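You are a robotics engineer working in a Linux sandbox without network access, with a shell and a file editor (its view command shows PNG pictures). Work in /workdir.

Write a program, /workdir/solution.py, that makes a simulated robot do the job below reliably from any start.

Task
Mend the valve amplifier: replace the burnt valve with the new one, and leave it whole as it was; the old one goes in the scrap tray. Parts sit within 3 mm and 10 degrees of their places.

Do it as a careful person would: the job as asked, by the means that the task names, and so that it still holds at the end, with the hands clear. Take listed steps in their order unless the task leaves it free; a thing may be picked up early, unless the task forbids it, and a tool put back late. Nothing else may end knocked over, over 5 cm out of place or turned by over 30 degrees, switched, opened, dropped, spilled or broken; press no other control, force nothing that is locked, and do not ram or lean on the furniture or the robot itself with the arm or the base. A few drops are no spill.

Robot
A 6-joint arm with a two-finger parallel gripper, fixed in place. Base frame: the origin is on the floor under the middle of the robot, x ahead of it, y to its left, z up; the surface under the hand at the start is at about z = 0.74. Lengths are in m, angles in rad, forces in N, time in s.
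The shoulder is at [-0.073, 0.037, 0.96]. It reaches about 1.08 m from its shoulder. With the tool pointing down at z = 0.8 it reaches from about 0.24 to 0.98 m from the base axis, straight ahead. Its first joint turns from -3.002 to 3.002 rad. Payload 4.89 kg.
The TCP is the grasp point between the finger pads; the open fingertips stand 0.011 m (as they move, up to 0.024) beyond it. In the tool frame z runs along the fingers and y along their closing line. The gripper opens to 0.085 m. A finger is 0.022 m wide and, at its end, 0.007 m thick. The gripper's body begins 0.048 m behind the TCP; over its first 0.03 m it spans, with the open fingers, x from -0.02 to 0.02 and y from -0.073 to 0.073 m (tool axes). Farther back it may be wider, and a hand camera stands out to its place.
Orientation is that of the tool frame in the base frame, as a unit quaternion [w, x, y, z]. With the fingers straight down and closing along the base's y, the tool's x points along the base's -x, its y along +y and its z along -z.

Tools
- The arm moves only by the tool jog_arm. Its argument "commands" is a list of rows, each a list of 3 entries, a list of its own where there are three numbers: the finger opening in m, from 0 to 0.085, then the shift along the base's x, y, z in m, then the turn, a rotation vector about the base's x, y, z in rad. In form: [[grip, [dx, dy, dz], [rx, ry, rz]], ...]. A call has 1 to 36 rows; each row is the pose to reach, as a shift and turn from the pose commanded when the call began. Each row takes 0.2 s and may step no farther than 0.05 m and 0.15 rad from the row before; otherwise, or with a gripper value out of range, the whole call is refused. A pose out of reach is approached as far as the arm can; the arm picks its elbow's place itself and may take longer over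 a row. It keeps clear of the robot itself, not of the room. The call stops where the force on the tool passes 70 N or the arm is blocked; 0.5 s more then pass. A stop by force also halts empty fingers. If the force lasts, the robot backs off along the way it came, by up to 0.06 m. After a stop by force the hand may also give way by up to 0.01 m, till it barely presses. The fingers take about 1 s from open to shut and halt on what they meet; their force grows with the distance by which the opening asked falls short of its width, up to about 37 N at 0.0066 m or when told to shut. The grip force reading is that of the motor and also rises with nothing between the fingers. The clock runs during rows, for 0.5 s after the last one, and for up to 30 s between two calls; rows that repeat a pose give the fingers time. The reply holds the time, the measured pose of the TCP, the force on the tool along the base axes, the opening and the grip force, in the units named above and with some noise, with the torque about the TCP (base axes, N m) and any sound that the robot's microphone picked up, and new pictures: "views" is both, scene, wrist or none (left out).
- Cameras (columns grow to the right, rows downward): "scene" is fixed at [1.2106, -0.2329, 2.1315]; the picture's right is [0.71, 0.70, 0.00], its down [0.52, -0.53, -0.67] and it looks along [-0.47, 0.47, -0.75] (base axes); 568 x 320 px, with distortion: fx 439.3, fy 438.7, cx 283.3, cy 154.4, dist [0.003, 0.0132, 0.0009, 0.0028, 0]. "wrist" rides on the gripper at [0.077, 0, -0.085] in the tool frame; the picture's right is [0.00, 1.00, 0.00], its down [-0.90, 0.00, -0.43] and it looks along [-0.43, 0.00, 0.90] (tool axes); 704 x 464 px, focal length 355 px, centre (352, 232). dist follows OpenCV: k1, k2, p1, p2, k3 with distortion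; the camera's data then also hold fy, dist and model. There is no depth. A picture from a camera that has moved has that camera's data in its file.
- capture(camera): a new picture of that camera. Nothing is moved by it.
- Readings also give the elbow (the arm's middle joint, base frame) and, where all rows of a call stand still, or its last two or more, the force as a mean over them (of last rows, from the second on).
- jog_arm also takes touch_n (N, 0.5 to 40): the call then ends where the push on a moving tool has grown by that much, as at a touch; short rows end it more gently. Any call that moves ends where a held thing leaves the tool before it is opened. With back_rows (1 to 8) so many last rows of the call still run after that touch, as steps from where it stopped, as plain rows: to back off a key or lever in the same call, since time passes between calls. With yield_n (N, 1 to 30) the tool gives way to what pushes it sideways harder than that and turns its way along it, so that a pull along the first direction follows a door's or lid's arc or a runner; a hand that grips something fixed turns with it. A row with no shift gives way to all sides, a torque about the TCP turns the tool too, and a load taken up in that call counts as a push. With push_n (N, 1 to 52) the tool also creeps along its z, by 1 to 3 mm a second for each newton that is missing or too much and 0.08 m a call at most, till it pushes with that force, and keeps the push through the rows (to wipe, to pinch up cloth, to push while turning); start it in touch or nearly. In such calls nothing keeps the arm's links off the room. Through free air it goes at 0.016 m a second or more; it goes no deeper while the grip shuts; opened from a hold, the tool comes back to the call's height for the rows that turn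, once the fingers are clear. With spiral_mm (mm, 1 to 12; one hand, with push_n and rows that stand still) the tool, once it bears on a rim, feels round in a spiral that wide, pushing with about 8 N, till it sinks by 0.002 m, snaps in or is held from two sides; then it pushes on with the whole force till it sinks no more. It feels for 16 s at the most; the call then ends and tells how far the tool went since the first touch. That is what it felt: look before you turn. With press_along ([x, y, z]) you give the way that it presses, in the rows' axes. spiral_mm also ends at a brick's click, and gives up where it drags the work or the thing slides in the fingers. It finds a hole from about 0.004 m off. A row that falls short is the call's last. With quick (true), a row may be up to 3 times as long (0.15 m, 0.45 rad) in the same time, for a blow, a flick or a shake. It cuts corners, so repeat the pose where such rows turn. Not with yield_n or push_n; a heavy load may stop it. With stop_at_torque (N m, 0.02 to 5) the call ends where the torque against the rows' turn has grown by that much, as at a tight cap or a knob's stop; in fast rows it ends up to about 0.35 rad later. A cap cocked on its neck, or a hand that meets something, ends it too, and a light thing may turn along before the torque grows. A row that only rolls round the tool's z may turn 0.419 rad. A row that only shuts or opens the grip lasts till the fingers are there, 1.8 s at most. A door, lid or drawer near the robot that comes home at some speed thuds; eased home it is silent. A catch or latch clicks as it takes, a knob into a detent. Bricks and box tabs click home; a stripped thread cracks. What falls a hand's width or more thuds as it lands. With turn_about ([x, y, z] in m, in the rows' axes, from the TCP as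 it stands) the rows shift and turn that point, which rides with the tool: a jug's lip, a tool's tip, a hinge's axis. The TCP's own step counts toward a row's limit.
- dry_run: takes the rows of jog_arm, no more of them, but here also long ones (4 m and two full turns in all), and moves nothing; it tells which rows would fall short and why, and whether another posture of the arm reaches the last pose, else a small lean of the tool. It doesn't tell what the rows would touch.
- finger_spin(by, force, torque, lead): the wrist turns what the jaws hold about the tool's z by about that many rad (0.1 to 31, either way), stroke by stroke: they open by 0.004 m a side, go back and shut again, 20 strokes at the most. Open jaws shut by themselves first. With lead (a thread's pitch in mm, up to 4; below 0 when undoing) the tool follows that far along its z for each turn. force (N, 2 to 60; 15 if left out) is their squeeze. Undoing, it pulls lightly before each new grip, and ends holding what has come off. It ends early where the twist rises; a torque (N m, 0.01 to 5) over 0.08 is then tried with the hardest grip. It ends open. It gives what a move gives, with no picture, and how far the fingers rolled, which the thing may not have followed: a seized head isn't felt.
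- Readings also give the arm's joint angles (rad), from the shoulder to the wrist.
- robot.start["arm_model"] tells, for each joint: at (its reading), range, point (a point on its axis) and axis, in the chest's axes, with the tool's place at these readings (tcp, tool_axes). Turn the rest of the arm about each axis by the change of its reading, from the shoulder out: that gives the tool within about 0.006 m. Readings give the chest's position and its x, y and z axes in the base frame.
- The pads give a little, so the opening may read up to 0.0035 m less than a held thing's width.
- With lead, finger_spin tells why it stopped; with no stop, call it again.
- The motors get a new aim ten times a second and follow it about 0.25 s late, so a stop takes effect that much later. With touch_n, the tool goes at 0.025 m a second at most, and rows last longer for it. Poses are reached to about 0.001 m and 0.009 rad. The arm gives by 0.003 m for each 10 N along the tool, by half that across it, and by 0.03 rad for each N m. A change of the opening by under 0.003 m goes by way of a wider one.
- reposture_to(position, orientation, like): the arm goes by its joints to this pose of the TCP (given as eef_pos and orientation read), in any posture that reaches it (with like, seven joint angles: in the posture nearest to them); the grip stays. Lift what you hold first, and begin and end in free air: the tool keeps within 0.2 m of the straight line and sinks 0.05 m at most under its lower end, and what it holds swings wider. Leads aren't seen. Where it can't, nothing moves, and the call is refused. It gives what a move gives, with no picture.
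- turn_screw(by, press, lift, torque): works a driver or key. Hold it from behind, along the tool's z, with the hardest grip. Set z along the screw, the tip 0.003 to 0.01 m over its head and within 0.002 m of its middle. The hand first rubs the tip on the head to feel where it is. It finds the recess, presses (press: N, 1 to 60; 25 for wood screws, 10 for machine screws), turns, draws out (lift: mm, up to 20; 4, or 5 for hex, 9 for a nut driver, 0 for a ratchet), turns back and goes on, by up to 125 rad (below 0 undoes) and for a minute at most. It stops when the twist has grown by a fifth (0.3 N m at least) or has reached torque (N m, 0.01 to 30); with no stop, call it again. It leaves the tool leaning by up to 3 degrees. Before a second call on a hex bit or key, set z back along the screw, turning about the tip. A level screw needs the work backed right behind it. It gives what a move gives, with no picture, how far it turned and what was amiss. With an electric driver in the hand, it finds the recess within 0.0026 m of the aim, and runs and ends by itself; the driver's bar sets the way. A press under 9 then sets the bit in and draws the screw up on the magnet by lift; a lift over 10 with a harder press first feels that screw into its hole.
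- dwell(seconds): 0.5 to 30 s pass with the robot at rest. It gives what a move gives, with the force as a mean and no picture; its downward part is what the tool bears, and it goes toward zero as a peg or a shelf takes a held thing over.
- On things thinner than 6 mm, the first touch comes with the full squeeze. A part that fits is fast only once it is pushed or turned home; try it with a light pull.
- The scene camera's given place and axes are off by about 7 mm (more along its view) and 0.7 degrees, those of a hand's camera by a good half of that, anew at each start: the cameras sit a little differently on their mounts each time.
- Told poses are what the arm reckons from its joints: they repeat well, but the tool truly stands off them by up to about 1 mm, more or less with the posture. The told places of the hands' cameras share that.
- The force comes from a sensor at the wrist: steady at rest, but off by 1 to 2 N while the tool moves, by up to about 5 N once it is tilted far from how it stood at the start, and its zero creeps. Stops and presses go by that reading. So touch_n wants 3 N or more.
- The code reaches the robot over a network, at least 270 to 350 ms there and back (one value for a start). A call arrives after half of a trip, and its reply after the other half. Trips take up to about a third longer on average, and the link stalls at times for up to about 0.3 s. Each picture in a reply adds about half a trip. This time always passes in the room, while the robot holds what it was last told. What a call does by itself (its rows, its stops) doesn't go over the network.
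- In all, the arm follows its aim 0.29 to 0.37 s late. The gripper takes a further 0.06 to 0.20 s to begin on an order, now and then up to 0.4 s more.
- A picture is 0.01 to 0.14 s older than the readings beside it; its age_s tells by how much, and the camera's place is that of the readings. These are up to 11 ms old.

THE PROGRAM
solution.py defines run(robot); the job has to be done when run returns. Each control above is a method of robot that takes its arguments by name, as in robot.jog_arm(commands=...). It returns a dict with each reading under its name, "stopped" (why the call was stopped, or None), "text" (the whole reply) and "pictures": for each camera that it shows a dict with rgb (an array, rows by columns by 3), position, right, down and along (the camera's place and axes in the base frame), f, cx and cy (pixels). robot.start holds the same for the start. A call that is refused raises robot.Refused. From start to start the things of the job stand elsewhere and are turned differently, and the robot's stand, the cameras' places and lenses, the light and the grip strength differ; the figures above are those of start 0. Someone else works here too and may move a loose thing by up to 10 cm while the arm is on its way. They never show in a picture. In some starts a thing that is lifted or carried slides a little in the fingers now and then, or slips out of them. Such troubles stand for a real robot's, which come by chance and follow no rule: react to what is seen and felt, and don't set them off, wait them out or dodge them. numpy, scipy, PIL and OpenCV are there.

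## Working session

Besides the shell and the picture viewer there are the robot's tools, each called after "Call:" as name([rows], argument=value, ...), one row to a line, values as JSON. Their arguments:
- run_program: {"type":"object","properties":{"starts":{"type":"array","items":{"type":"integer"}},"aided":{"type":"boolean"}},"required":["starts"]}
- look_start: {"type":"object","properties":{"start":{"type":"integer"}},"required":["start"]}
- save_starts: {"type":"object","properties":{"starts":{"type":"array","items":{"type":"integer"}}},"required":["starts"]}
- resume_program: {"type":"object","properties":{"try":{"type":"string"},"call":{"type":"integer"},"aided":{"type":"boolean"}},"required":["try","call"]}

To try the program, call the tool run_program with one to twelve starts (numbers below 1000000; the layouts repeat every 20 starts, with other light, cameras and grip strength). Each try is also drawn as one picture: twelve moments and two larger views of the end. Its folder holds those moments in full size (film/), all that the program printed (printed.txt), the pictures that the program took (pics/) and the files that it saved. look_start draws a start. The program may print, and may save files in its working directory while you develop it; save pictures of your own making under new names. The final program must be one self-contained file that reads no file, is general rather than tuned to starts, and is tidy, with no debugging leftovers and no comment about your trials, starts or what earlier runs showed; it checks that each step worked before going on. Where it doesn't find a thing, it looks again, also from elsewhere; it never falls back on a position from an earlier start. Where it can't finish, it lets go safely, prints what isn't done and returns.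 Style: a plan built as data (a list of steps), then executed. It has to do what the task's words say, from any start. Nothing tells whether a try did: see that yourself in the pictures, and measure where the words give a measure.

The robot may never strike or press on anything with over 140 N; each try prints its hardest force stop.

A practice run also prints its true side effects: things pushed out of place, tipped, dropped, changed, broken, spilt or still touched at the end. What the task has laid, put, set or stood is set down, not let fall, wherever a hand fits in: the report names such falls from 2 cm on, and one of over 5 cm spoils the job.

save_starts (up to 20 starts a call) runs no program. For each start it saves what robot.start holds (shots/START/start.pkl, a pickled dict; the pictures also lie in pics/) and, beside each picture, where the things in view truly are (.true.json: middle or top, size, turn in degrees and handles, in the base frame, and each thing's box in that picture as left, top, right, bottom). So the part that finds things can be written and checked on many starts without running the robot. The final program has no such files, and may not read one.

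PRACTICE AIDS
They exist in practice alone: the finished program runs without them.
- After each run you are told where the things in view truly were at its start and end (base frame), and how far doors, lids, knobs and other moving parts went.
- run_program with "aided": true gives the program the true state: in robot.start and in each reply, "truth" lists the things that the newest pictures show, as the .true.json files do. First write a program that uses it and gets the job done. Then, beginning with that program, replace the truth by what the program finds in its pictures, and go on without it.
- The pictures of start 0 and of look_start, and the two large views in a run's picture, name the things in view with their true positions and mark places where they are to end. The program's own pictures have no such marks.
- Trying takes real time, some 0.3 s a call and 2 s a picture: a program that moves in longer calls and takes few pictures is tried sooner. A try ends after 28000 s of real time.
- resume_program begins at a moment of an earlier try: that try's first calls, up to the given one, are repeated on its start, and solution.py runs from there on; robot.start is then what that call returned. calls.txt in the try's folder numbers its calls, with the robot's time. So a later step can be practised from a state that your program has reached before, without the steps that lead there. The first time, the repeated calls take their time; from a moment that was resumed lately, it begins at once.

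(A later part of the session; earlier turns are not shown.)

```bash
mkdir -p /workdir/dev; cd /workdir; cat > dev/base.py <<'E'
import numpy as np, cv2, pickle, time
from scipy.spatial.transform import Rotation as Rot
np.set_printoptions(precision=4,suppress=True,linewidth=160)
def q2R(q): return Rot.from_quat([q[1],q[2],q[3],q[0]]).as_matrix()
def R2q(R):
    q=Rot.from_matrix(R).as_quat(); return [float(q[3]),float(q[0]),float(q[1]),float(q[2])]
def rv(v): return Rot.from_rotvec(v).as_matrix()
def down(look, pitch=0.0):
    """look: heading in which the camera looks (tool -x); pitch: fingers lean towards that heading"""
    R0=np.diag([-1.,1,-1])
    return rv([0,0,look])@rv([0,-pitch,0])@R0
class Arm:
    def __init__(s,robot):
        s.r=robot; s.last=robot.start
        s.p=np.array(s.last['eef_pos']); s.R=q2R(s.last['orientation']); s.g=0.085
        s.n=0
    def sync(s):
        s.p=np.array(s.last['eef_pos']); s.R=q2R(s.last['orientation'])
    def go(s,p=None,R=None,g=None,step=0.04,astep=0.14,hold=0,**kw):
        p=s.p if p is None else np.array(p,float); R=s.R if R is None else R
        if g is not None: s.g=g
        while True:
            d=p-s.p; w=Rot.from_matrix(R@s.R.T).as_rotvec()
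            n=max(1,int(np.ceil(max(np.linalg.norm(d)/step,np.linalg.norm(w)/astep))))
            m=min(n,36-hold)
            rows=[[s.g,(d*k/n).tolist(),(w*k/n).tolist()] for k in range(1,m+1)]
            rows+=[rows[-1]]*hold
            s.last=s.r.jog_arm(commands=rows,**kw)
            if s.last['stopped'] or 'push_n' in kw or 'yield_n' in kw:
                print('STOP',s.last['stopped']); s.sync(); return s.last
            s.p=s.p+d*m/n; s.R=rv(w*m/n)@s.R
            if m==n: return s.last
    def show(s,tag=''):
        l=s.last
        print(tag,'t',l['t'],'p',l['eef_pos'],'err',(np.array(l['eef_pos'])-s.p)*1000,'rot',np.degrees(Rot.from_matrix(q2R(l['orientation'])@s.R.T).as_rotvec()),'F',l['force'],'M',l['moment'],'w',l['gripper_width'],l['grasp_force'],{k:v for k,v in l.items() if k not in ('t','eef_pos','orientation','force','moment','gripper_width','grasp_force','text','pictures','elbow','chest position','chest axes','truth','arm_model')})
    def snap(s,name,cam='wrist'):
        r=s.r.capture(camera=cam)
        pickle.dump(dict(pic=r['pictures'][cam],read={k:v for k,v in s.last.items() if k!='pictures'},truth=r.get('truth')),open(f'{name}.pkl','wb'))
        return r
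def things(robot):
    t=robot.start['truth']
    return t['things'] if isinstance(t,dict) and 'things' in t else t
E
cat dev/base.py > solution.py; cat >> solution.py <<'E'
def run(robot):
    a=Arm(robot)
    print(robot.start['truth'])
    H=np.pi/2
    c=np.array([0.48,0.62,0])
    a.go([c[0],c[1]-0.1,1.10],down(H,0.3)); a.show(); r=a.snap('leaf'); print(r['text']); print(r.keys())
    a.go([c[0],c[1]-0.02,1.04],down(H,0.35)); a.show(); a.snap('leaf2')
    a.go([c[0],c[1]-0.05,1.05],down(H,-0.3)); a.show(); a.snap('top')
    a.go([c[0],c[1],0.96],down(H,0)); a.show(); a.snap('top2')
    a.go([c[0],c[1]-0.10,0.90],down(H,0.4)); a.show(); a.snap('front')
    a.go([0.434,0.533,0.88],down(H,0)); a.show(); a.snap('v1')
    a.go([0.434,0.533-0.03,0.98],down(H,0));
    a.go([c[0]-0.15,c[1],0.98],down(0,0)); a.snap('side0')
    a.go([c[0]-0.19,c[1],0.86],down(0,0.3)); a.show(); a.snap('side')
    a.go([0.434-0.06,0.5,0.86],down(0,0.0)); a.show(); a.snap('v2')
E
```

```text
(no output)
```

Call:
run_program(starts=[2], aided=true)

```text
start 2: the program ran to its end; ended at 25 s after 19 calls; force stops 0; side effects: none; picture: runs/002_start2/film.png
truly, at the start (base frame, m): valve middle [0.422, 0.62, 0.832], turned 0.0 degrees; valve middle [0.48, 0.62, 0.832], turned 0.0 degrees; valve middle [0.434, 0.533, 0.786], turned 28.0 degrees; valve cage middle [0.48, 0.62, 0.854], turned 0.0 degrees; burnt valve middle [0.538, 0.62, 0.832], turned 0.0 degrees; scrap top [0.63, 0.48, 0.744], turned 0.0 degrees; valve stand middle [0.31, 0.49, 0.752], turned 0.0 degrees
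truly, at the end (base frame, m): valve middle [0.422, 0.62, 0.832], turned 0.0 degrees; valve middle [0.48, 0.62, 0.832], turned 0.0 degrees; valve middle [0.434, 0.533, 0.786], turned 28.0 degrees; valve cage middle [0.48, 0.62, 0.854], turned 0.0 degrees; burnt valve middle [0.538, 0.62, 0.832], turned 0.0 degrees; scrap top [0.63, 0.48, 0.744], turned 0.0 degrees; valve stand middle [0.31, 0.49, 0.752], turned 0.0 degrees; amplifier chassis middle [0.48, 0.653, 0.799], turned 0.0 degrees; scrap tray middle [0.63, 0.48, 0.756], turned 0.0 degrees; leaflet middle [0.455, 0.898, 0.873], turned 3.0 degrees; orange power lead middle [0.06, 0.802, 0.742]
4, 0.079], 'yaw': 0.0}, {'name': 'valve stand', 'centre': [0.31, 0.49, 0.752], 'size': [0.07, 0.06, 0.024], 'yaw': 0.0, 'tilt': 0, 'foot_top_z': [0.74, 0.764]}]
 t 3.2 p [0.4798, 0.5203, 1.0996] err [-0.2  0.3 -0.4] rot [ 0.0571 -0.0484  0.3205] F [-0.2, -0.3, 0.9] M [0.01, -0.05, -0.02] w 0.0852 0.0 {'stopped': None, 'joint angles': [0.599, 0.271, 0.0, 1.443, 1.883, 1.323, -0.956], "joints allow a turn about the tool's z of": [4.014, -2.094]}
taken
dict_keys(['stopped', 'text', 'taken', 'truth', 'pictures'])
 t 5.3 p [0.4797, 0.6004, 1.0401] err [-0.3  0.4  0.1] rot [0.0563 0.0375 0.2534] F [-0.5, -0.4, 0.7] M [0.04, -0.09, -0.02] w 0.0852 0.1 {'stopped': None, 'joint angles': [0.686, 0.429, 0.0, 1.403, 2.058, 1.3, -0.859], "joints allow a turn about the tool's z of": [3.84, -2.094]}
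 t 7.8 p [0.4797, 0.5702, 1.0503] err [-0.3  0.2  0.3] rot [ 0.1953 -0.2282  0.1164] F [-0.8, -0.1, -0.6] M [0.01, -0.07, 0.02] w 0.0852 0.1 {'stopped': None, 'joint angles': [0.815, 0.672, 0.0, 0.873, 1.328, 1.775, -0.733], "joints allow a turn about the tool's z of": [3.665, -2.269]}
 t 9.9 p [0.4799, 0.6199, 0.96] err [-0.1 -0.1  0. ] rot [-0.4049  0.081  -0.081 ] F [-0.1, 0.4, -0.2] M [-0.03, -0.02, 0.01] w 0.0852 0.1 {'stopped': None, 'joint angles': [0.798, 0.651, 0.0, 1.164, 1.812, 1.576, -0.771], "joints allow a turn about the tool's z of": [3.84, -2.269]}
 t 11.9 p [0.4798, 0.52, 0.9004] err [-0.2  0.   0.4] rot [-0.0759 -0.1266 -0.1911] F [-0.4, 0.4, 0.9] M [-0.09, -0.08, 0.01] w 0.0852 0.1 {'stopped': None, 'joint angles': [0.567, 0.435, 0.0, 1.812, 2.47, 1.239, -0.963], "joints allow a turn about the tool's z of": [4.014, -2.094]}
 t 14.0 p [0.4335, 0.5331, 0.8799] err [-0.5  0.1 -0.1] rot [-0.081  -0.081   0.3242] F [0.3, -0.2, 0.4] M [0.07, 0.05, 0.0] w 0.0852 0.0 {'stopped': None, 'joint angles': [0.752, 0.506, 0.0, 1.63, 2.135, 1.573, -0.824], "joints allow a turn about the tool's z of": [3.84, -2.094]}
 t 21.8 p [0.2897, 0.6205, 0.8603] err [-0.3  0.5  0.3] rot [0.2266 0.1669 0.0342] F [-0.2, 0.2, 0.1] M [-0.06, -0.01, 0.03] w 0.0852 0.0 {'stopped': None, 'joint angles': [1.108, 0.546, 0.0, 1.702, 2.384, 1.834, 1.091], "joints allow a turn about the tool's z of": [1.92, -4.014]}
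 t 24.1 p [0.3734, 0.5002, 0.8595] err [-0.6  0.2 -0.5] rot [ 0.3438 -0.1146  0.2292] F [-0.5, 0.8, -0.2] M [-0.12, -0.05, 0.01] w 0.0852 0.0 {'stopped': None, 'joint angles': [0.782, 0.412, 0.0, 1.843, 2.26, 1.569, 0.778], "joints allow a turn about the tool's z of": [2.269, -3.84]}
```

```bash
cd /workdir; ls -R runs/002_start2 | head -60; cat runs/002_start2/calls.txt; cat > dev/mont.py <<'E'
import sys,pickle
from PIL import Image
import numpy as np
# usage: mont.py out cols scale files...
out=sys.argv[1]; cols=int(sys.argv[2]); sc=float(sys.argv[3]); fs=sys.argv[4:]
ims=[]
for f in fs:
    crop=None
    if '@' in f:
        f,c=f.split('@'); crop=tuple(map(int,c.split(',')))
    im=Image.fromarray(pickle.load(open(f,'rb'))['pic']['rgb']) if f.endswith('pkl') else Image.open(f).convert('RGB')
    if crop: im=im.crop(crop)
    ims.append(im.resize((int(im.width*sc),int(im.height*sc)),Image.BICUBIC))
w=max(i.width for i in ims);h=max(i.height for i in ims)
M=Image.new('RGB',(w*cols,h*((len(ims)+cols-1)//cols)))
for i,im in enumerate(ims): M.paste(im,(i%cols*w,i//cols*h))
M.save(out)
E
R=runs/002_start2; python3 dev/mont.py /tmp/a.png 2 1.3 $R/leaf.pkl $R/leaf2.pkl $R/top.pkl $R/top2.pkl;  python3 dev/mont.py /tmp/b.png 2 1.3 $R/front.pkl $R/v1.pkl $R/side.pkl $R/v2.pkl
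```

```text
runs/002_start2:
calls.txt
film
film.png
front.pkl
leaf.pkl
leaf2.pkl
pics
printed.txt
side.pkl
side0.pkl
solution.py
top.pkl
top2.pkl
v1.pkl
v2.pkl

runs/002_start2/film:
00_0s.png
01_0s.png
02_5s.png
03_5s.png
04_5s.png
05_12s.png
06_12s.png
07_20s.png
08_20s.png
09_20s.png
10_25s.png
11_25s.png

runs/002_start2/pics:
000_scene.json
000_scene.png
000_wrist.json
000_wrist.png
002_wrist.json
002_wrist.png
005_wrist.json
005_wrist.png
007_wrist.json
007_wrist.png
009_wrist.json
009_wrist.png
012_wrist.json
012_wrist.png
014_wrist.json
014_wrist.png
018_wrist.json
018_wrist.png
020_wrist.json
020_wrist.png
022_wrist.json
022_wrist.png
1 3.2 s jog_arm
2 3.6 s capture
3 5.3 s jog_arm
4 5.6 s capture
5 7.8 s jog_arm
6 8.1 s capture
7 9.9 s jog_arm
8 10.2 s capture
9 11.9 s jog_arm
10 12.2 s capture
11 14.0 s jog_arm
12 14.3 s capture
13 16.1 s jog_arm
14 19.5 s jog_arm
15 19.9 s capture
16 21.8 s jog_arm
17 22.1 s capture
18 24.1 s jog_arm
19 24.4 s capture
```

View /tmp/a.png

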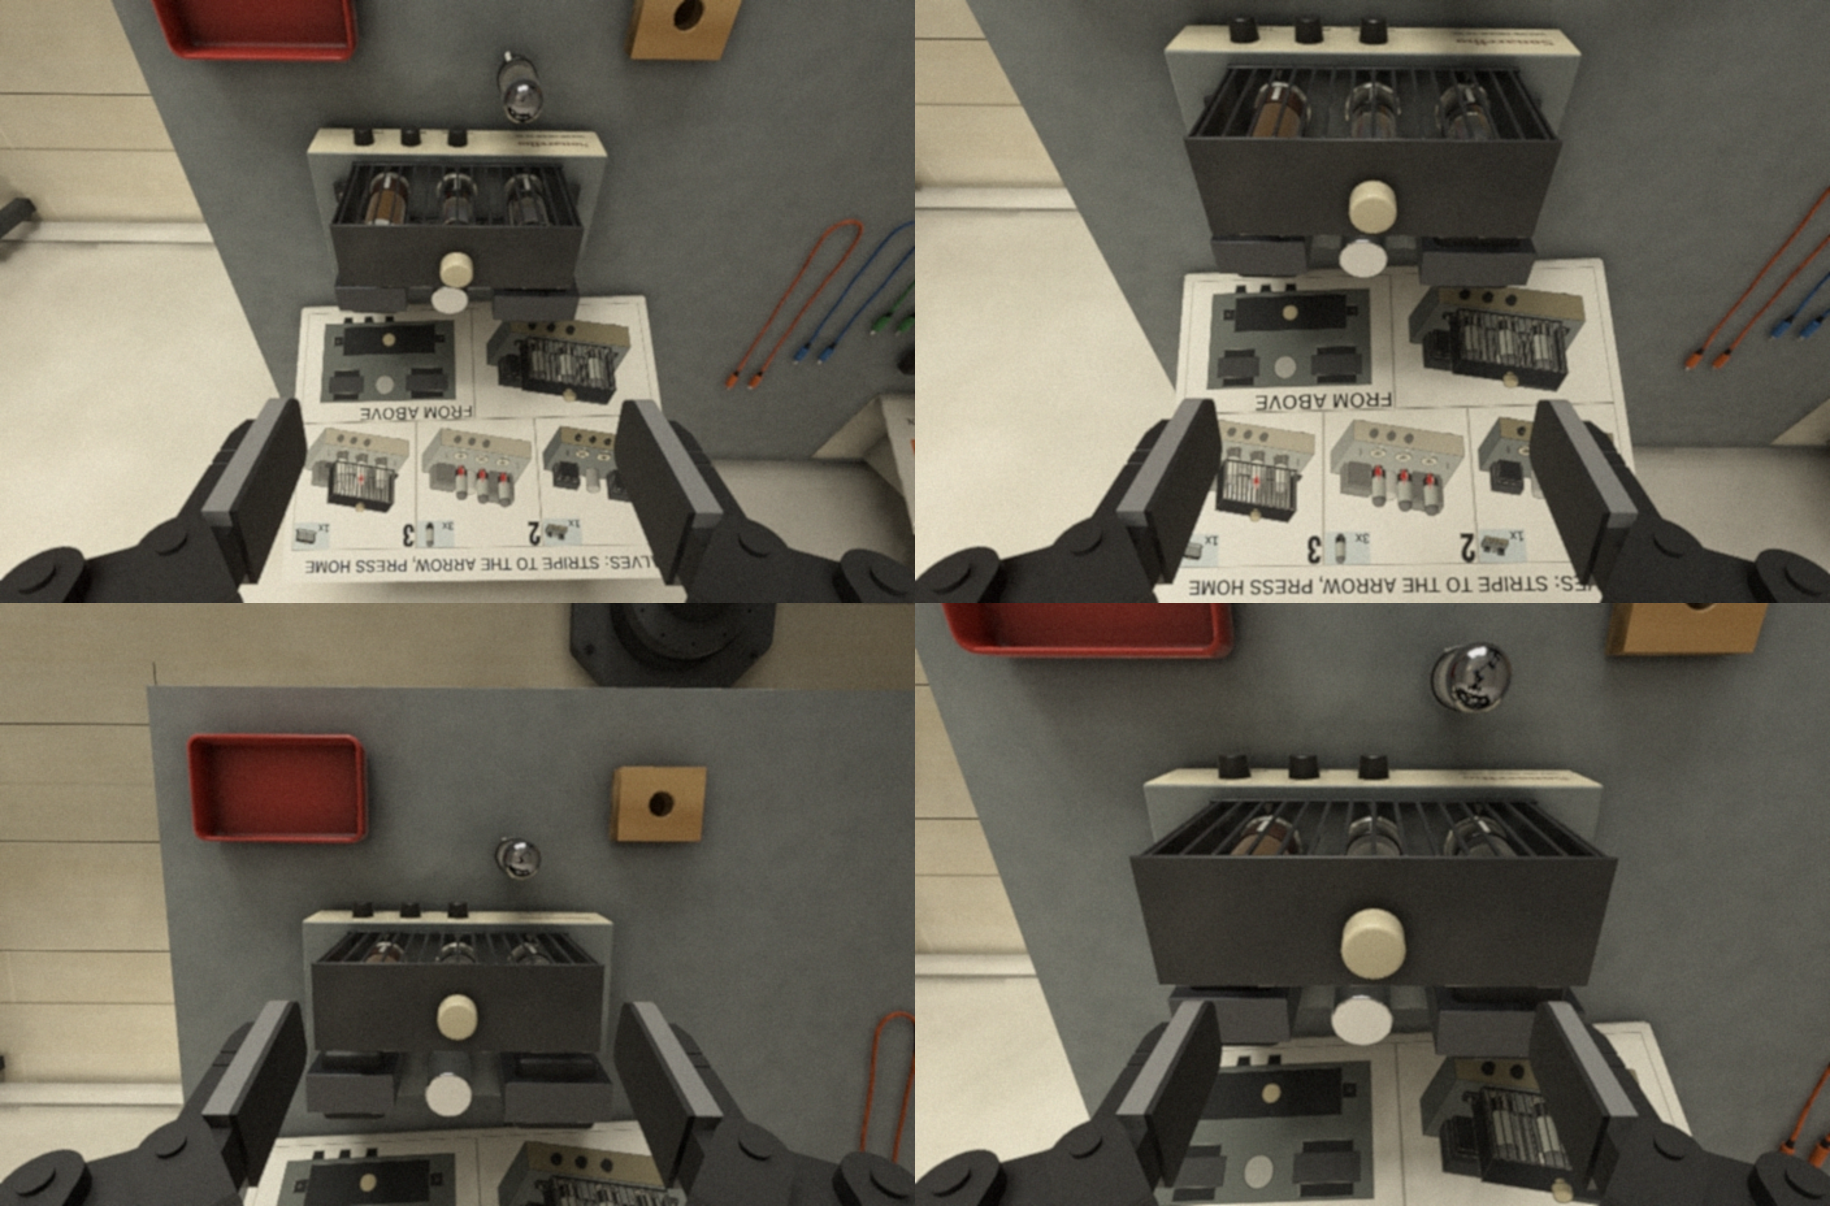

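View /tmp/b.png

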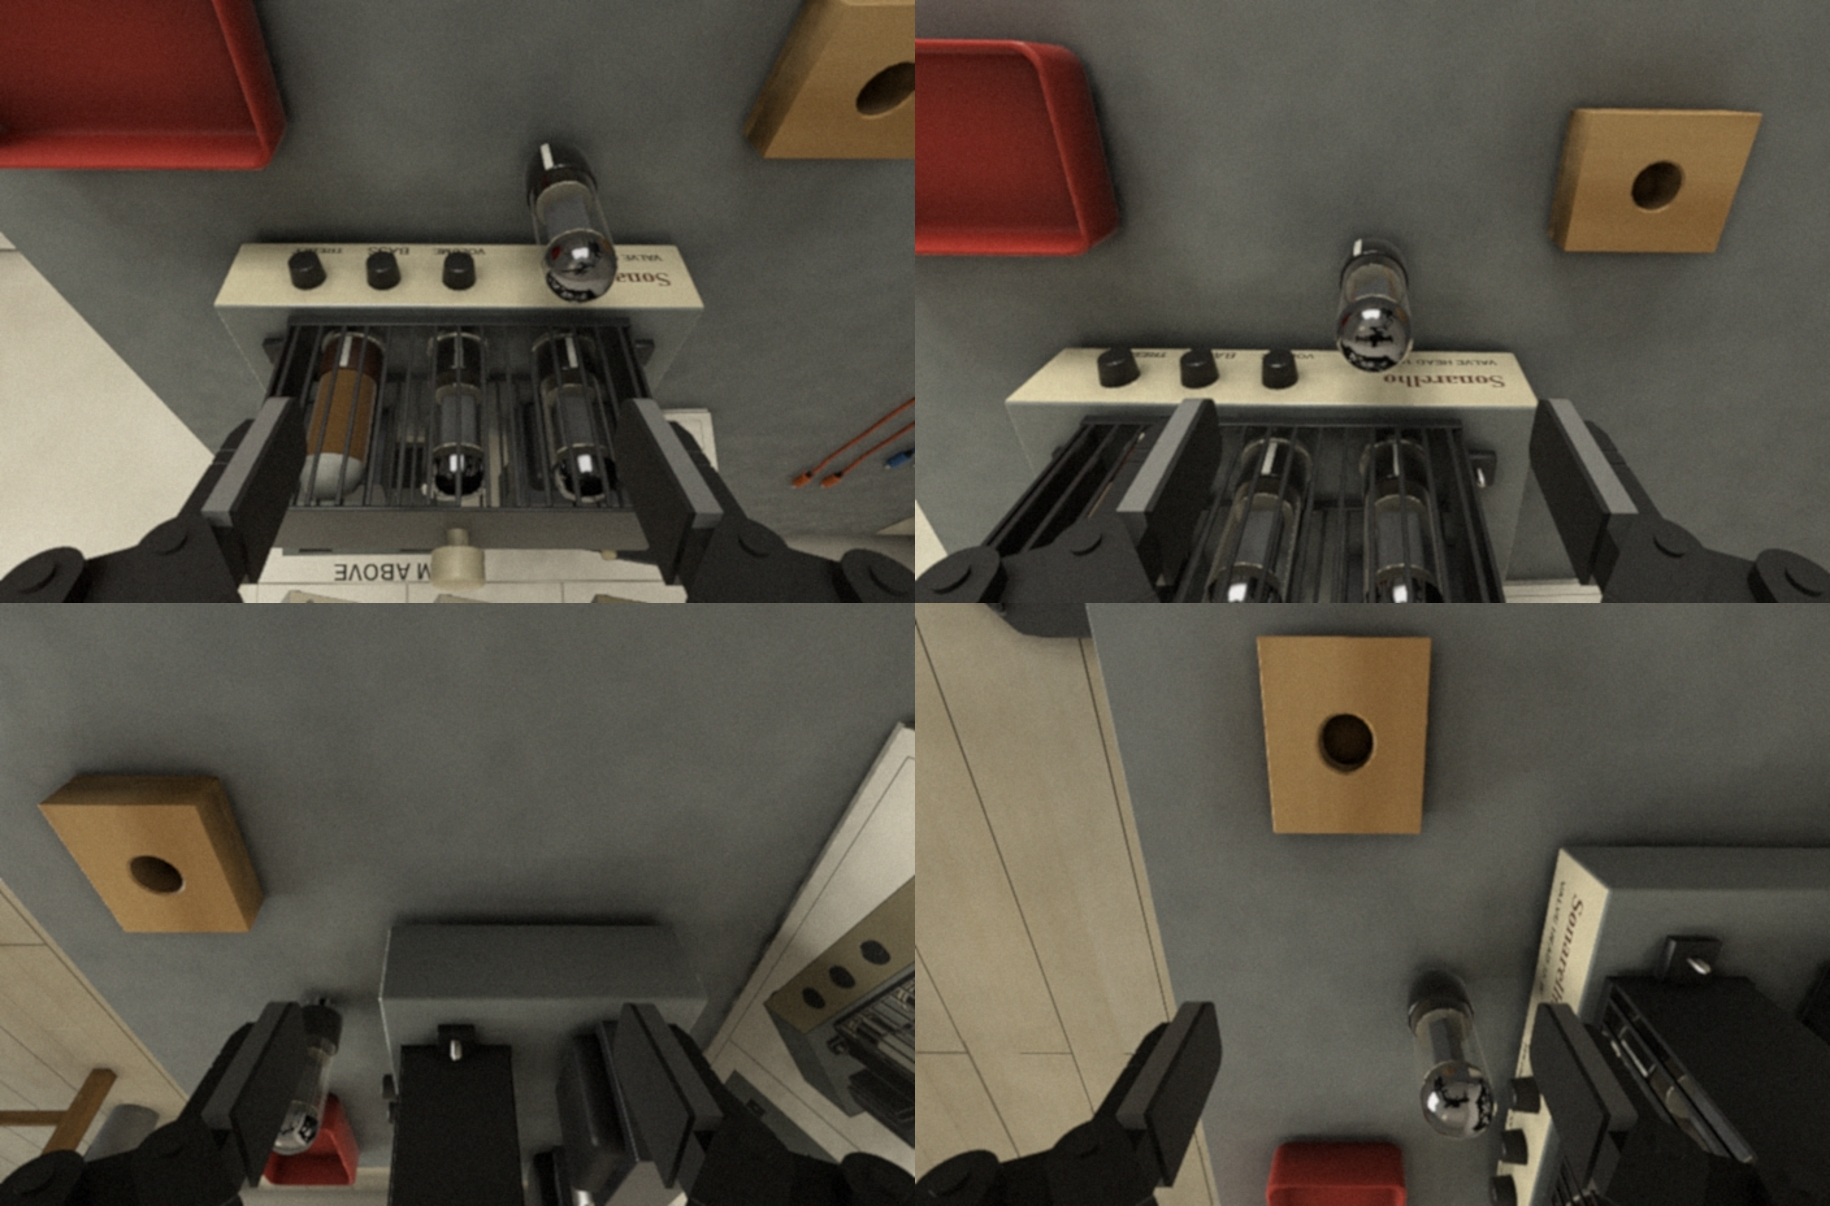

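```bash
cd /workdir; cat > dev/geo.py <<'E'
import numpy as np,pickle,cv2
np.set_printoptions(precision=4,suppress=True,linewidth=160)
def load(f): return pickle.load(open(f,'rb'))['pic']
def ray(p,u,v):
    d=p['along']+p['right']*(u-p['cx'])/p['f']+p['down']*(v-p['cy'])/p['f']; return d/np.linalg.norm(d)
def onz(p,u,v,z):
    d=ray(p,u,v); return p['position']+d*(z-p['position'][2])/d[2]
def tri(obs):
    A=np.zeros((3,3));b=np.zeros(3)
    for p,u,v in obs:
        d=ray(p,u,v);M=np.eye(3)-np.outer(d,d);A+=M;b+=M@p['position']
    return np.linalg.solve(A,b)
E
cat > /tmp/a.py <<'E'
import sys; sys.path.insert(0,'dev')
from geo import *
R='runs/002_start2/'
P={n:load(R+n+'.pkl') for n in 'leaf leaf2 top top2 front v1 side v2'.split()}
def o(n,x,y):
    return (P[n],(x%915)/1.3,(y%603)/1.3)
print('cage corner',tri([o('leaf',331,225),o('leaf2',1185,139),o('top',312,964),o('top2',1130,857)]))
print('cage corner',tri([o('leaf',583,227),o('leaf2',1561,141),o('top',604,965),o('top2',1617,858)]))
print('knob top',tri([o('leaf',457,273),o('leaf2',1373,213),o('top',457,1019),o('top2',1373,949)]))
print('panel',tri([o('leaf',307,153),o('leaf2',1165,54),o('top',303,923),o('top2',1144,785),o('front',215,305)]))
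print('panel',tri([o('leaf',607,156),o('leaf2',1581,57),o('top',613,924),o('top2',1602,786),o('front',704,307)]))
E
python3 /tmp/a.py
cat dev/base.py > solution.py; cat >> solution.py <<'E'
def run(robot):
    a=Arm(robot)
    H=np.pi/2
    c=np.array([0.48,0.62,0])
    D=down(H,0)
    a.go([c[0],c[1],0.98],D,g=0.05); a.show()
    a.go([c[0],c[1],0.917],D); a.show(); a.snap('k0')
    a.go(g=0.0); a.show('grip'); a.snap('k1')
    for z in (0.92,0.925,0.935,0.95):
        a.go([c[0],c[1],z],D,step=0.003,hold=2); a.show('lift')
    a.go([c[0],c[1],1.03],D,step=0.02,hold=2); a.show('lift'); a.snap('k2'); a.snap('k2s','scene')
    a.go([0.2,0.60,1.03],D,step=0.02,hold=2); a.show('over')
    a.go([0.2,0.60,0.875],D,step=0.02); a.show('over')
    a.go([0.2,0.60,0.85],D,step=0.002,touch_n=4); a.show('down'); a.snap('k3')
    a.go(g=0.05); a.show('open')
    a.go([0.2,0.60,0.95],D); a.snap('k4')
    b=c+[0.058,0,0]
    a.go([b[0],b[1],0.95],D,g=0.06); a.snap('b0')
    a.go([b[0],b[1]-0.06,0.90],down(H,0.2)); a.snap('b1')
    a.go([b[0],b[1],0.95],D);
    a.go([b[0],b[1],0.95],down(np.pi,0)); a.show(); a.snap('b2')
    a.go([b[0],b[1],0.95],down(H,0)); 
    a.go([b[0],b[1],0.95],down(0,0)); a.show(); a.snap('b3'); a.snap('b3s','scene')
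E
```

```text
cage corner [0.5638 0.5968 0.8936]
cage corner [0.3939 0.5971 0.8936]
knob top [0.479  0.6198 0.9171]
panel [0.602  0.5914 0.7951]
panel [0.3561 0.5916 0.7962]
```

Call:
run_program(starts=[2], aided=true)

```text
start 2: the program ran to its end; ended at 51 s after 30 calls; force stops 0; side effects: none; picture: runs/003_start2/film.png
truly, at the start (base frame, m): valve middle [0.422, 0.62, 0.832], turned 0.0 degrees; valve middle [0.48, 0.62, 0.832], turned 0.0 degrees; valve middle [0.434, 0.533, 0.786], turned 28.0 degrees; valve cage middle [0.48, 0.62, 0.854], turned 0.0 degrees; burnt valve middle [0.538, 0.62, 0.832], turned 0.0 degrees; scrap top [0.63, 0.48, 0.744], turned 0.0 degrees; valve stand middle [0.31, 0.49, 0.752], turned 0.0 degrees
truly, at the end (base frame, m): valve middle [0.422, 0.62, 0.832], turned 0.0 degrees; valve middle [0.48, 0.62, 0.832], turned 0.0 degrees; valve middle [0.434, 0.533, 0.786], turned 28.0 degrees; valve cage middle [0.2, 0.601, 0.798], turned -1.0 degrees; burnt valve middle [0.538, 0.62, 0.832], turned 0.0 degrees; scrap top [0.63, 0.48, 0.744], turned 0.0 degrees; amplifier chassis middle [0.48, 0.653, 0.799], turned 0.0 degrees; scrap tray middle [0.63, 0.48, 0.756], turned 0.0 degrees; leaflet middle [0.455, 0.898, 0.873], turned 3.0 degrees; valve stand middle [0.31, 0.49, 0.752], turned 0.0 degrees
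0.4801, 0.6203, 1.0293] err [ 0.1  0.3 -0.7] rot [-0.162  0.    -0.081] F [-0.3, -0.3, -3.0] M [0.05, -0.06, 0.0] w 0.022 26.8 {'stopped': None, 'mean force': [-0.54, -0.36, -2.94], 'joint angles': [0.796, 0.621, 0.0, 1.037, 1.655, 1.574, -0.773], "joints allow a turn about the tool's z of": [3.84, -2.269]}
over t 23.5 p [0.1996, 0.6001, 1.0302] err [-0.4  0.1  0.2] rot [-0.162  0.    -0.081] F [0.0, 0.0, -2.7] M [0.02, 0.0, 0.02] w 0.022 26.6 {'stopped': None, 'mean force': [-0.3, -0.11, -2.96], 'joint angles': [1.124, 0.29, 0.0, 1.524, 1.812, 1.573, -0.445], "joints allow a turn about the tool's z of": [3.491, -2.618]}
over t 26.0 p [0.2, 0.6011, 0.875] err [0.  1.1 0. ] rot [-0.2429 -0.081  -0.081 ] F [-0.5, 0.0, -2.6] M [0.04, -0.06, 0.03] w 0.022 26.6 {'stopped': None, 'joint angles': [1.124, 0.445, 0.0, 1.742, 2.183, 1.573, -0.445], "joints allow a turn about the tool's z of": [3.491, -2.618]}
STOP stopped in row 8: the force on the tool changed by as much as was asked; the commanded pose now lies on the row's line, as far along as the tool got
down t 28.5 p [0.2, 0.6006, 0.8645] err [0. 0. 0.] rot [0. 0. 0.] F [-0.3, 0.1, -2.2] M [0.0, -0.01, 0.0] w 0.022 26.8 {'stopped': "stopped in row 8: the force on the tool changed by as much as was asked; the commanded pose now lies on the row's line, as far along as the tool got", 'joint angles': [1.124, 0.459, 0.0, 1.752, 2.208, 1.573, -0.445], "joints allow a turn about the tool's z of": [3.491, -2.618], 'stopped in row 8': "the force on the tool changed by as much as was asked; the commanded pose now lies on the row's line, as far along as the tool got"}
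open t 30.9 p [0.2, 0.6006, 0.8646] err [0.  0.  0.1] rot [0. 0. 0.] F [0.1, -0.3, 0.2] M [0.05, 0.01, 0.01] w 0.05 0.0 {'stopped': None, 'mean force': [0.06, -0.29, -0.21], 'joint angles': [1.124, 0.459, 0.0, 1.751, 2.206, 1.573, -0.445], "joints allow a turn about the tool's z of": [3.491, -2.618]}
 t 42.9 p [0.5377, 0.6192, 0.9502] err [-0.3 -0.8  0.2] rot [ 0.2292 -0.1146  0.1146] F [0.0, 0.1, -0.5] M [0.01, 0.0, -0.01] w 0.06 0.1 {'stopped': None, 'joint angles': [0.742, 0.74, 0.0, 1.042, 1.784, 1.569, -2.402], "joints allow a turn about the tool's z of": [5.411, -0.524]}
 t 50.2 p [0.5382, 0.6195, 0.9499] err [ 0.2 -0.5 -0.1] rot [-0.2292 -0.3438 -0.    ] F [-0.9, 0.4, 0.3] M [-0.03, -0.12, 0.01] w 0.06 0.1 {'stopped': None, 'joint angles': [0.744, 0.742, 0.0, 1.037, 1.782, 1.576, 0.742], "joints allow a turn about the tool's z of": [2.269, -3.665]}
```

```bash
cd /workdir; sed -i "s/,'elbow',/,'elbow','joint angles','stopped',\"joints allow a turn about the tool's z of\",/" dev/base.py; R=runs/003_start2; cut -c1-230 $R/printed.txt | head -8; python3 dev/mont.py /tmp/a.png 3 0.9 $R/k0.pkl $R/k1.pkl $R/k2.pkl $R/k4.pkl $R/b0.pkl $R/b1.pkl $R/b2.pkl $R/b3.pkl $R/b3s.pkl
```

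```text
 t 3.2 p [0.4799, 0.6201, 0.9801] err [-0.1  0.1  0.1] rot [-0.3242  0.      0.    ] F [-0.3, -0.1, 0.4] M [0.05, -0.03, -0.01] w 0.0504 0.0 {'stopped': None, 'joint angles': [0.798, 0.641, 0.0, 1.133, 1.768, 1.574, -0.773], "join
 t 4.6 p [0.4799, 0.6203, 0.9172] err [-0.1  0.3  0.2] rot [-0.162  0.    -0.081] F [-0.3, 0.1, -0.1] M [0.03, -0.06, 0.01] w 0.0504 0.0 {'stopped': None, 'joint angles': [0.798, 0.682, 0.0, 1.227, 1.906, 1.574, -0.773], "joints a
grip t 7.0 p [0.4803, 0.6202, 0.9175] err [0.3 0.2 0.5] rot [-0.2429 -0.081  -0.081 ] F [2.3, 0.3, 0.7] M [0.0, 0.01, 0.01] w 0.022 26.8 {'stopped': None, 'mean force': [0.82, 0.11, 0.32], 'joint angles': [0.796, 0.682, 0.0, 1.227
lift t 9.2 p [0.4803, 0.6202, 0.9175] err [ 0.3  0.2 -2.5] rot [-0.2429 -0.081  -0.081 ] F [-0.1, -0.1, -5.6] M [0.01, -0.03, 0.02] w 0.022 26.6 {'stopped': None, 'mean force': [0.19, -0.06, -4.77], 'joint angles': [0.796, 0.682, 
lift t 11.1 p [0.4801, 0.6197, 0.9237] err [ 0.1 -0.3 -1.3] rot [-0.162  0.    -0.081] F [-0.5, 0.1, -3.2] M [-0.02, -0.08, 0.03] w 0.022 27.1 {'stopped': None, 'mean force': [-0.7, -0.1, -2.99], 'joint angles': [0.796, 0.677, 0.0
lift t 13.3 p [0.4804, 0.6202, 0.9348] err [ 0.4  0.2 -0.2] rot [-0.162  0.    -0.081] F [0.0, 0.0, -3.1] M [0.01, 0.0, 0.0] w 0.022 26.6 {'stopped': None, 'mean force': [-0.08, -0.08, -3.05], 'joint angles': [0.796, 0.668, 0.0, 1
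lift t 15.7 p [0.4803, 0.6203, 0.9498] err [ 0.3  0.3 -0.2] rot [-0.162  0.    -0.081] F [0.1, 0.2, -3.5] M [0.0, 0.03, 0.01] w 0.022 26.3 {'stopped': None, 'mean force': [0.04, 0.17, -3.35], 'joint angles': [0.796, 0.658, 0.0, 1.
lift t 18.1 p [0.4801, 0.6203, 1.0293] err [ 0.1  0.3 -0.7] rot [-0.162  0.    -0.081] F [-0.3, -0.3, -3.0] M [0.05, -0.06, 0.0] w 0.022 26.8 {'stopped': None, 'mean force': [-0.54, -0.36, -2.94], 'joint angles': [0.796, 0.621, 0.
```

View /tmp/a.png

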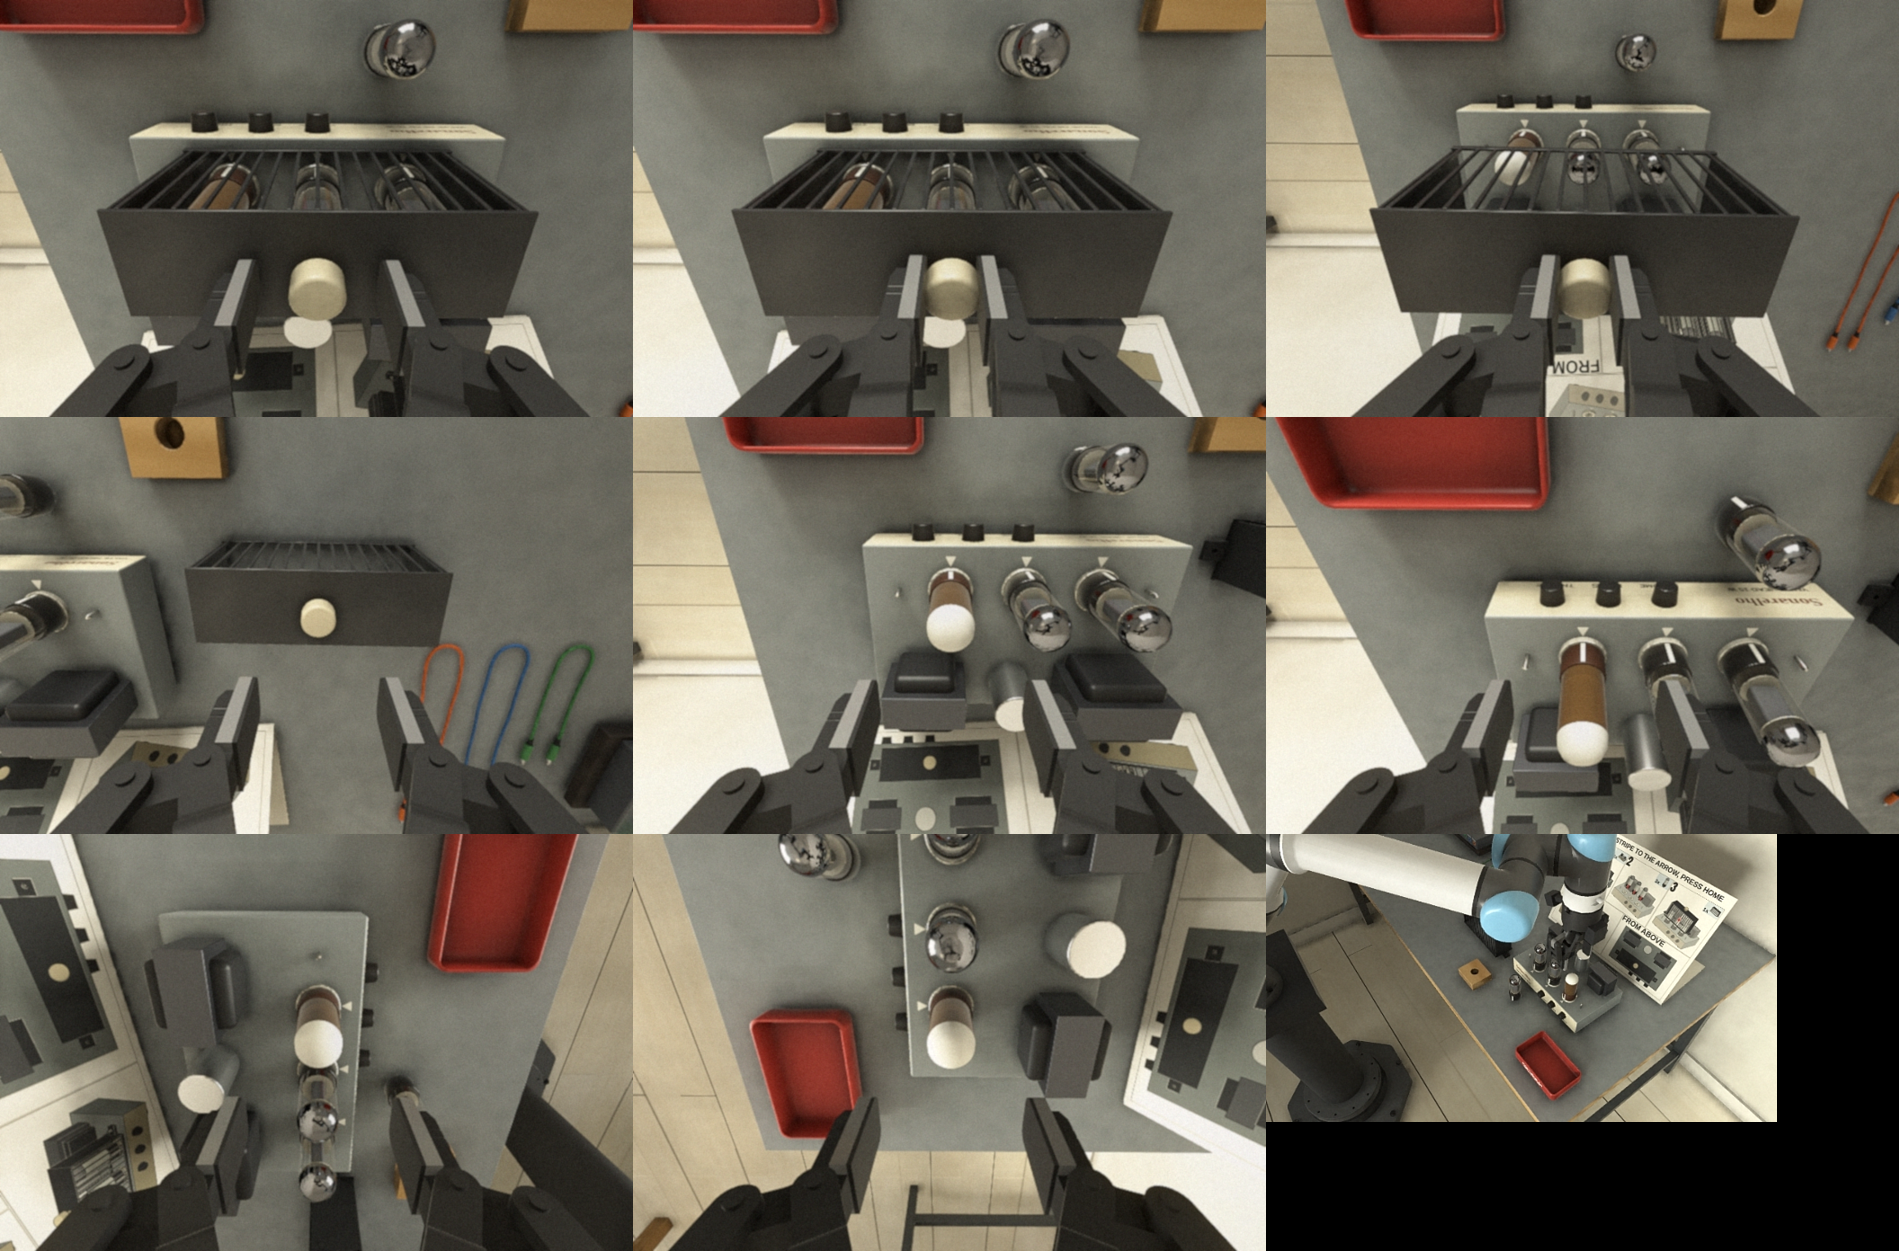

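```bash
cd /workdir; cat dev/base.py > solution.py; cat >> solution.py <<'E'
def run(robot):
    a=Arm(robot)
    H=np.pi/2
    c=np.array([0.48,0.62,0])
    D=down(H,0)
    b=c+[0.058,0,0]
    a.go([b[0],b[1],0.93],D,g=0.042)
    a.go([b[0],b[1],0.865],D,step=0.02); a.show(); a.snap('g0'); a.snap('g0s','scene')
    a.go(g=0.0); a.show('grip'); a.snap('g1')
    for z in (0.868,0.871,0.874,0.877,0.880,0.885,0.89):
        a.go([b[0],b[1],z],D,step=0.003,hold=2); a.show('lift')
    a.snap('g2')
    a.go([b[0],b[1],0.98],D,step=0.02,hold=2); a.show('lift'); a.snap('g3'); a.snap('g3s','scene')
    a.go([0.31,0.49,0.98],D,step=0.03); a.go([0.31,0.49,0.86],D,step=0.03); a.snap('s0')
    a.go([0.31,0.49,0.80],D,step=0.002,touch_n=4); a.show('down'); print(a.snap('s1')['truth'])
    a.go(g=0.05); a.show('open');print(a.snap('s2')['truth'])
    a.go([0.31,0.49,0.95],D); 
    a.go([b[0],b[1],0.95],D,g=0.085)
    a.go([b[0],b[1],0.91],D,g=0.085); a.snap('so1')
    a.go([b[0],b[1],0.91],down(np.pi,0),g=0.085)
    a.go([b[0],b[1],0.84],down(np.pi,0),g=0.05); a.snap('so2')
    a.go([b[0],b[1],0.95],down(np.pi,0))
E
```

```text
(no output)
```

Call:
resume_program(try="003_start2", call=30, aided=true)

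```text
start 2: the program ran to its end; ended at 101 s after 32 calls; force stops 0; side effects: none; picture: runs/004_start2/film.png
truly, at the start (base frame, m): valve middle [0.422, 0.62, 0.832], turned 0.0 degrees; valve middle [0.48, 0.62, 0.832], turned 0.0 degrees; valve middle [0.434, 0.533, 0.786], turned 28.0 degrees; valve cage middle [0.48, 0.62, 0.854], turned 0.0 degrees; burnt valve middle [0.538, 0.62, 0.832], turned 0.0 degrees; scrap top [0.63, 0.48, 0.744], turned 0.0 degrees; valve stand middle [0.31, 0.49, 0.752], turned 0.0 degrees
truly, at the end (base frame, m): valve middle [0.422, 0.62, 0.832], turned 0.0 degrees; valve middle [0.48, 0.62, 0.832], turned 0.0 degrees; valve middle [0.434, 0.533, 0.786], turned 28.0 degrees; valve cage middle [0.2, 0.601, 0.798], turned -1.0 degrees; burnt valve middle [0.31, 0.49, 0.796], turned 0.0 degrees; scrap top [0.63, 0.48, 0.744], turned 0.0 degrees; amplifier chassis middle [0.48, 0.653, 0.799], turned 0.0 degrees; scrap tray middle [0.63, 0.48, 0.756], turned 0.0 degrees; leaflet middle [0.455, 0.898, 0.873], turned 3.0 degrees; valve stand middle [0.31, 0.49, 0.752], turned 0.0 degrees
16], 'yaw': -1.0, 'tilt': 0, 'foot_top_z': [0.74, 0.856]}, {'name': 'burnt valve', 'centre': [0.31, 0.49, 0.796], 'size': [0.032, 0.032, 0.092], 'yaw': 0.0, 'tilt': 0, 'foot_top_z': [0.75, 0.842]}, {'name': 'scrap', 'top': [0.63, 0.48, 0.744], 'size': [0.134, 0.079], 'yaw': 0.0}, {'name': 'valve stand', 'centre': [0.31, 0.49, 0.752], 'size': [0.07, 0.06, 0.024], 'yaw': 0.0, 'tilt': 0, 'foot_top_z': [0.74, 0.764]}, {'name': 'amplifier chassis', 'centre': [0.48, 0.653, 0.799], 'size': [0.25, 0.163, 0.118], 'yaw': 0.0, 'tilt': 0, 'foot_top_z': [0.74, 0.858]}, {'name': 'scrap tray', 'centre': [0.63, 0.48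, 0.756], 'size': [0.14, 0.085, 0.032], 'yaw': 0.0, 'tilt': 0, 'foot_top_z': [0.74, 0.772]}, {'name': 'orange power lead', 'centre': [0.06, 0.802, 0.742], 'corners': [[0.049, 0.686, 0.742], [0.072, 0.685, 0.742], [0.077, 0.93, 0.745], [0.043, 0.93, 0.745]], 'top_z': 0.745}, {'name': 'leaflet', 'centre': [0.455, 0.898, 0.873], 'size': [0.42, 0.193, 0.265], 'yaw': 3.0, 'tilt': 0, 'foot_top_z': [0.74, 1.005]}]
open t 87.6 p [0.3101, 0.4906, 0.8294] err [0. 0. 0.] rot [0. 0. 0.] F [-0.8, -0.1, 1.1] M [0.03, -0.1, 0.01] w 0.0504 0.0 {'mean force': [-0.54, -0.02, 0.63]}
[{'name': 'valve', 'centre': [0.422, 0.62, 0.832], 'size': [0.032, 0.032, 0.092], 'yaw': 0.0, 'tilt': 0, 'foot_top_z': [0.786, 0.878]}, {'name': 'valve', 'centre': [0.48, 0.62, 0.832], 'size': [0.032, 0.032, 0.092], 'yaw': 0.0, 'tilt': 0, 'foot_top_z': [0.786, 0.878]}, {'name': 'valve', 'centre': [0.434, 0.533, 0.786], 'size': [0.032, 0.032, 0.092], 'yaw': 28.0, 'tilt': 0, 'foot_top_z': [0.74, 0.832]}, {'name': 'valve cage', 'centre': [0.2, 0.601, 0.798], 'size': [0.213, 0.056, 0.116], 'yaw': -1.0, 'tilt': 0, 'foot_top_z': [0.74, 0.856]}, {'name': 'burnt valve', 'centre': [0.31, 0.49, 0.796], 'size': [0.032, 0.032, 0.092], 'yaw': 0.0, 'tilt': 0, 'foot_top_z': [0.75, 0.842]}, {'name': 'scrap', 'top': [0.63, 0.48, 0.744], 'size': [0.134, 0.079], 'yaw': 0.0}, {'name': 'valve stand', 'centre': [0.31, 0.49, 0.752], 'size': [0.07, 0.06, 0.024], 'yaw': 0.0, 'tilt': 0, 'foot_top_z': [0.74, 0.764]}, {'name': 'amplifier chassis', 'centre': [0.48, 0.653, 0.799], 'size': [0.25, 0.163, 0.118], 'yaw': 0.0, 'tilt': 0, 'foot_top_z': [0.74, 0.858]}, {'name': 'scrap tray', 'centre': [0.63, 0.48, 0.756], 'size': [0.14, 0.085, 0.032], 'yaw': 0.0, 'tilt': 0, 'foot_top_z': [0.74, 0.772]}, {'name': 'leaflet', 'centre': [0.455, 0.898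, 0.873], 'size': [0.42, 0.193, 0.265], 'yaw': 3.0, 'tilt': 0, 'foot_top_z': [0.74, 1.005]}]
```

```bash
cd /workdir; R=runs/004_start2; grep -v '^\[' $R/printed.txt | cut -c1-230 ; python3 dev/mont.py /tmp/a.png 3 0.9 $R/g0.pkl $R/g1.pkl $R/g2.pkl $R/g3.pkl $R/s0.pkl $R/s2.pkl $R/so1.pkl $R/so2.pkl $R/g3s.pkl
```

```text
 t 56.4 p [0.5376, 0.6203, 0.8651] err [-0.4  0.3  0.1] rot [-0.1621  0.      0.    ] F [0.3, 0.2, -0.1] M [-0.04, 0.04, 0.01] w 0.042 0.0 {}
grip t 59.2 p [0.5382, 0.6202, 0.8651] err [0.2 0.2 0.1] rot [-0.1621 -0.1621  0.    ] F [2.4, 0.0, 0.3] M [0.03, -0.08, 0.02] w 0.0288 26.9 {'mean force': [1.44, 0.2, 0.06]}
lift t 61.5 p [0.5382, 0.6202, 0.8651] err [ 0.2  0.2 -2.9] rot [-0.2431 -0.2431  0.    ] F [3.2, -0.8, -4.0] M [0.06, -0.1, 0.02] w 0.0288 26.7 {'mean force': [3.34, -0.63, -4.02]}
lift t 63.3 p [0.5382, 0.6205, 0.8709] err [ 0.2  0.5 -0.1] rot [-0.081 -0.081  0.   ] F [0.2, 0.0, -0.4] M [-0.04, -0.09, 0.01] w 0.0288 26.6 {'mean force': [1.37, -0.29, -2.75], 'heard': 'pop'}
lift t 65.1 p [0.5383, 0.6206, 0.8736] err [ 0.3  0.6 -0.4] rot [-0.081 -0.081  0.   ] F [0.2, -0.2, -0.8] M [0.01, 0.02, -0.02] w 0.0288 26.3 {'mean force': [0.03, -0.28, -0.47]}
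lift t 66.9 p [0.5381, 0.6204, 0.8763] err [ 0.1  0.4 -0.7] rot [-0.081 -0.081  0.   ] F [-0.5, -0.1, -1.2] M [0.01, -0.06, 0.0] w 0.0288 26.8 {'mean force': [-0.29, -0.23, -0.8]}
lift t 68.7 p [0.5382, 0.6203, 0.8797] err [ 0.2  0.3 -0.3] rot [-0.081 -0.081  0.   ] F [0.4, 0.2, -0.7] M [-0.03, 0.04, 0.01] w 0.0288 27.0 {'mean force': [0.24, 0.08, -0.4]}
lift t 70.5 p [0.5382, 0.6202, 0.8845] err [ 0.2  0.2 -0.5] rot [-0.081 -0.081  0.   ] F [-0.1, 0.7, -0.6] M [-0.09, 0.01, 0.01] w 0.0288 27.1 {'mean force': [-0.05, 0.47, -0.59]}
lift t 72.2 p [0.5382, 0.6202, 0.8899] err [ 0.2  0.2 -0.1] rot [-0.081 -0.081  0.   ] F [0.1, 0.3, -0.8] M [-0.05, 0.02, 0.0] w 0.0288 26.8 {'mean force': [-0.01, -0.05, -0.68]}
lift t 75.1 p [0.5375, 0.6206, 0.9799] err [-0.5  0.6 -0.1] rot [-0.081 -0.081  0.   ] F [-0.3, 0.5, -1.5] M [-0.07, -0.04, 0.0] w 0.0288 26.6 {'mean force': [-0.52, 0.32, -0.69]}
STOP stopped in row 18: the force on the tool changed by as much as was asked; the commanded pose now lies on the row's line, as far along as the tool got
down t 85.5 p [0.3101, 0.4906, 0.8294] err [0. 0. 0.] rot [0. 0. 0.] F [-0.4, -0.3, 0.7] M [0.04, -0.02, 0.01] w 0.0288 27.3 {'stopped in row 18': "the force on the tool changed by as much as was asked; the commanded pose now lies
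open t 87.6 p [0.3101, 0.4906, 0.8294] err [0. 0. 0.] rot [0. 0. 0.] F [-0.8, -0.1, 1.1] M [0.03, -0.1, 0.01] w 0.0504 0.0 {'mean force': [-0.54, -0.02, 0.63]}
```

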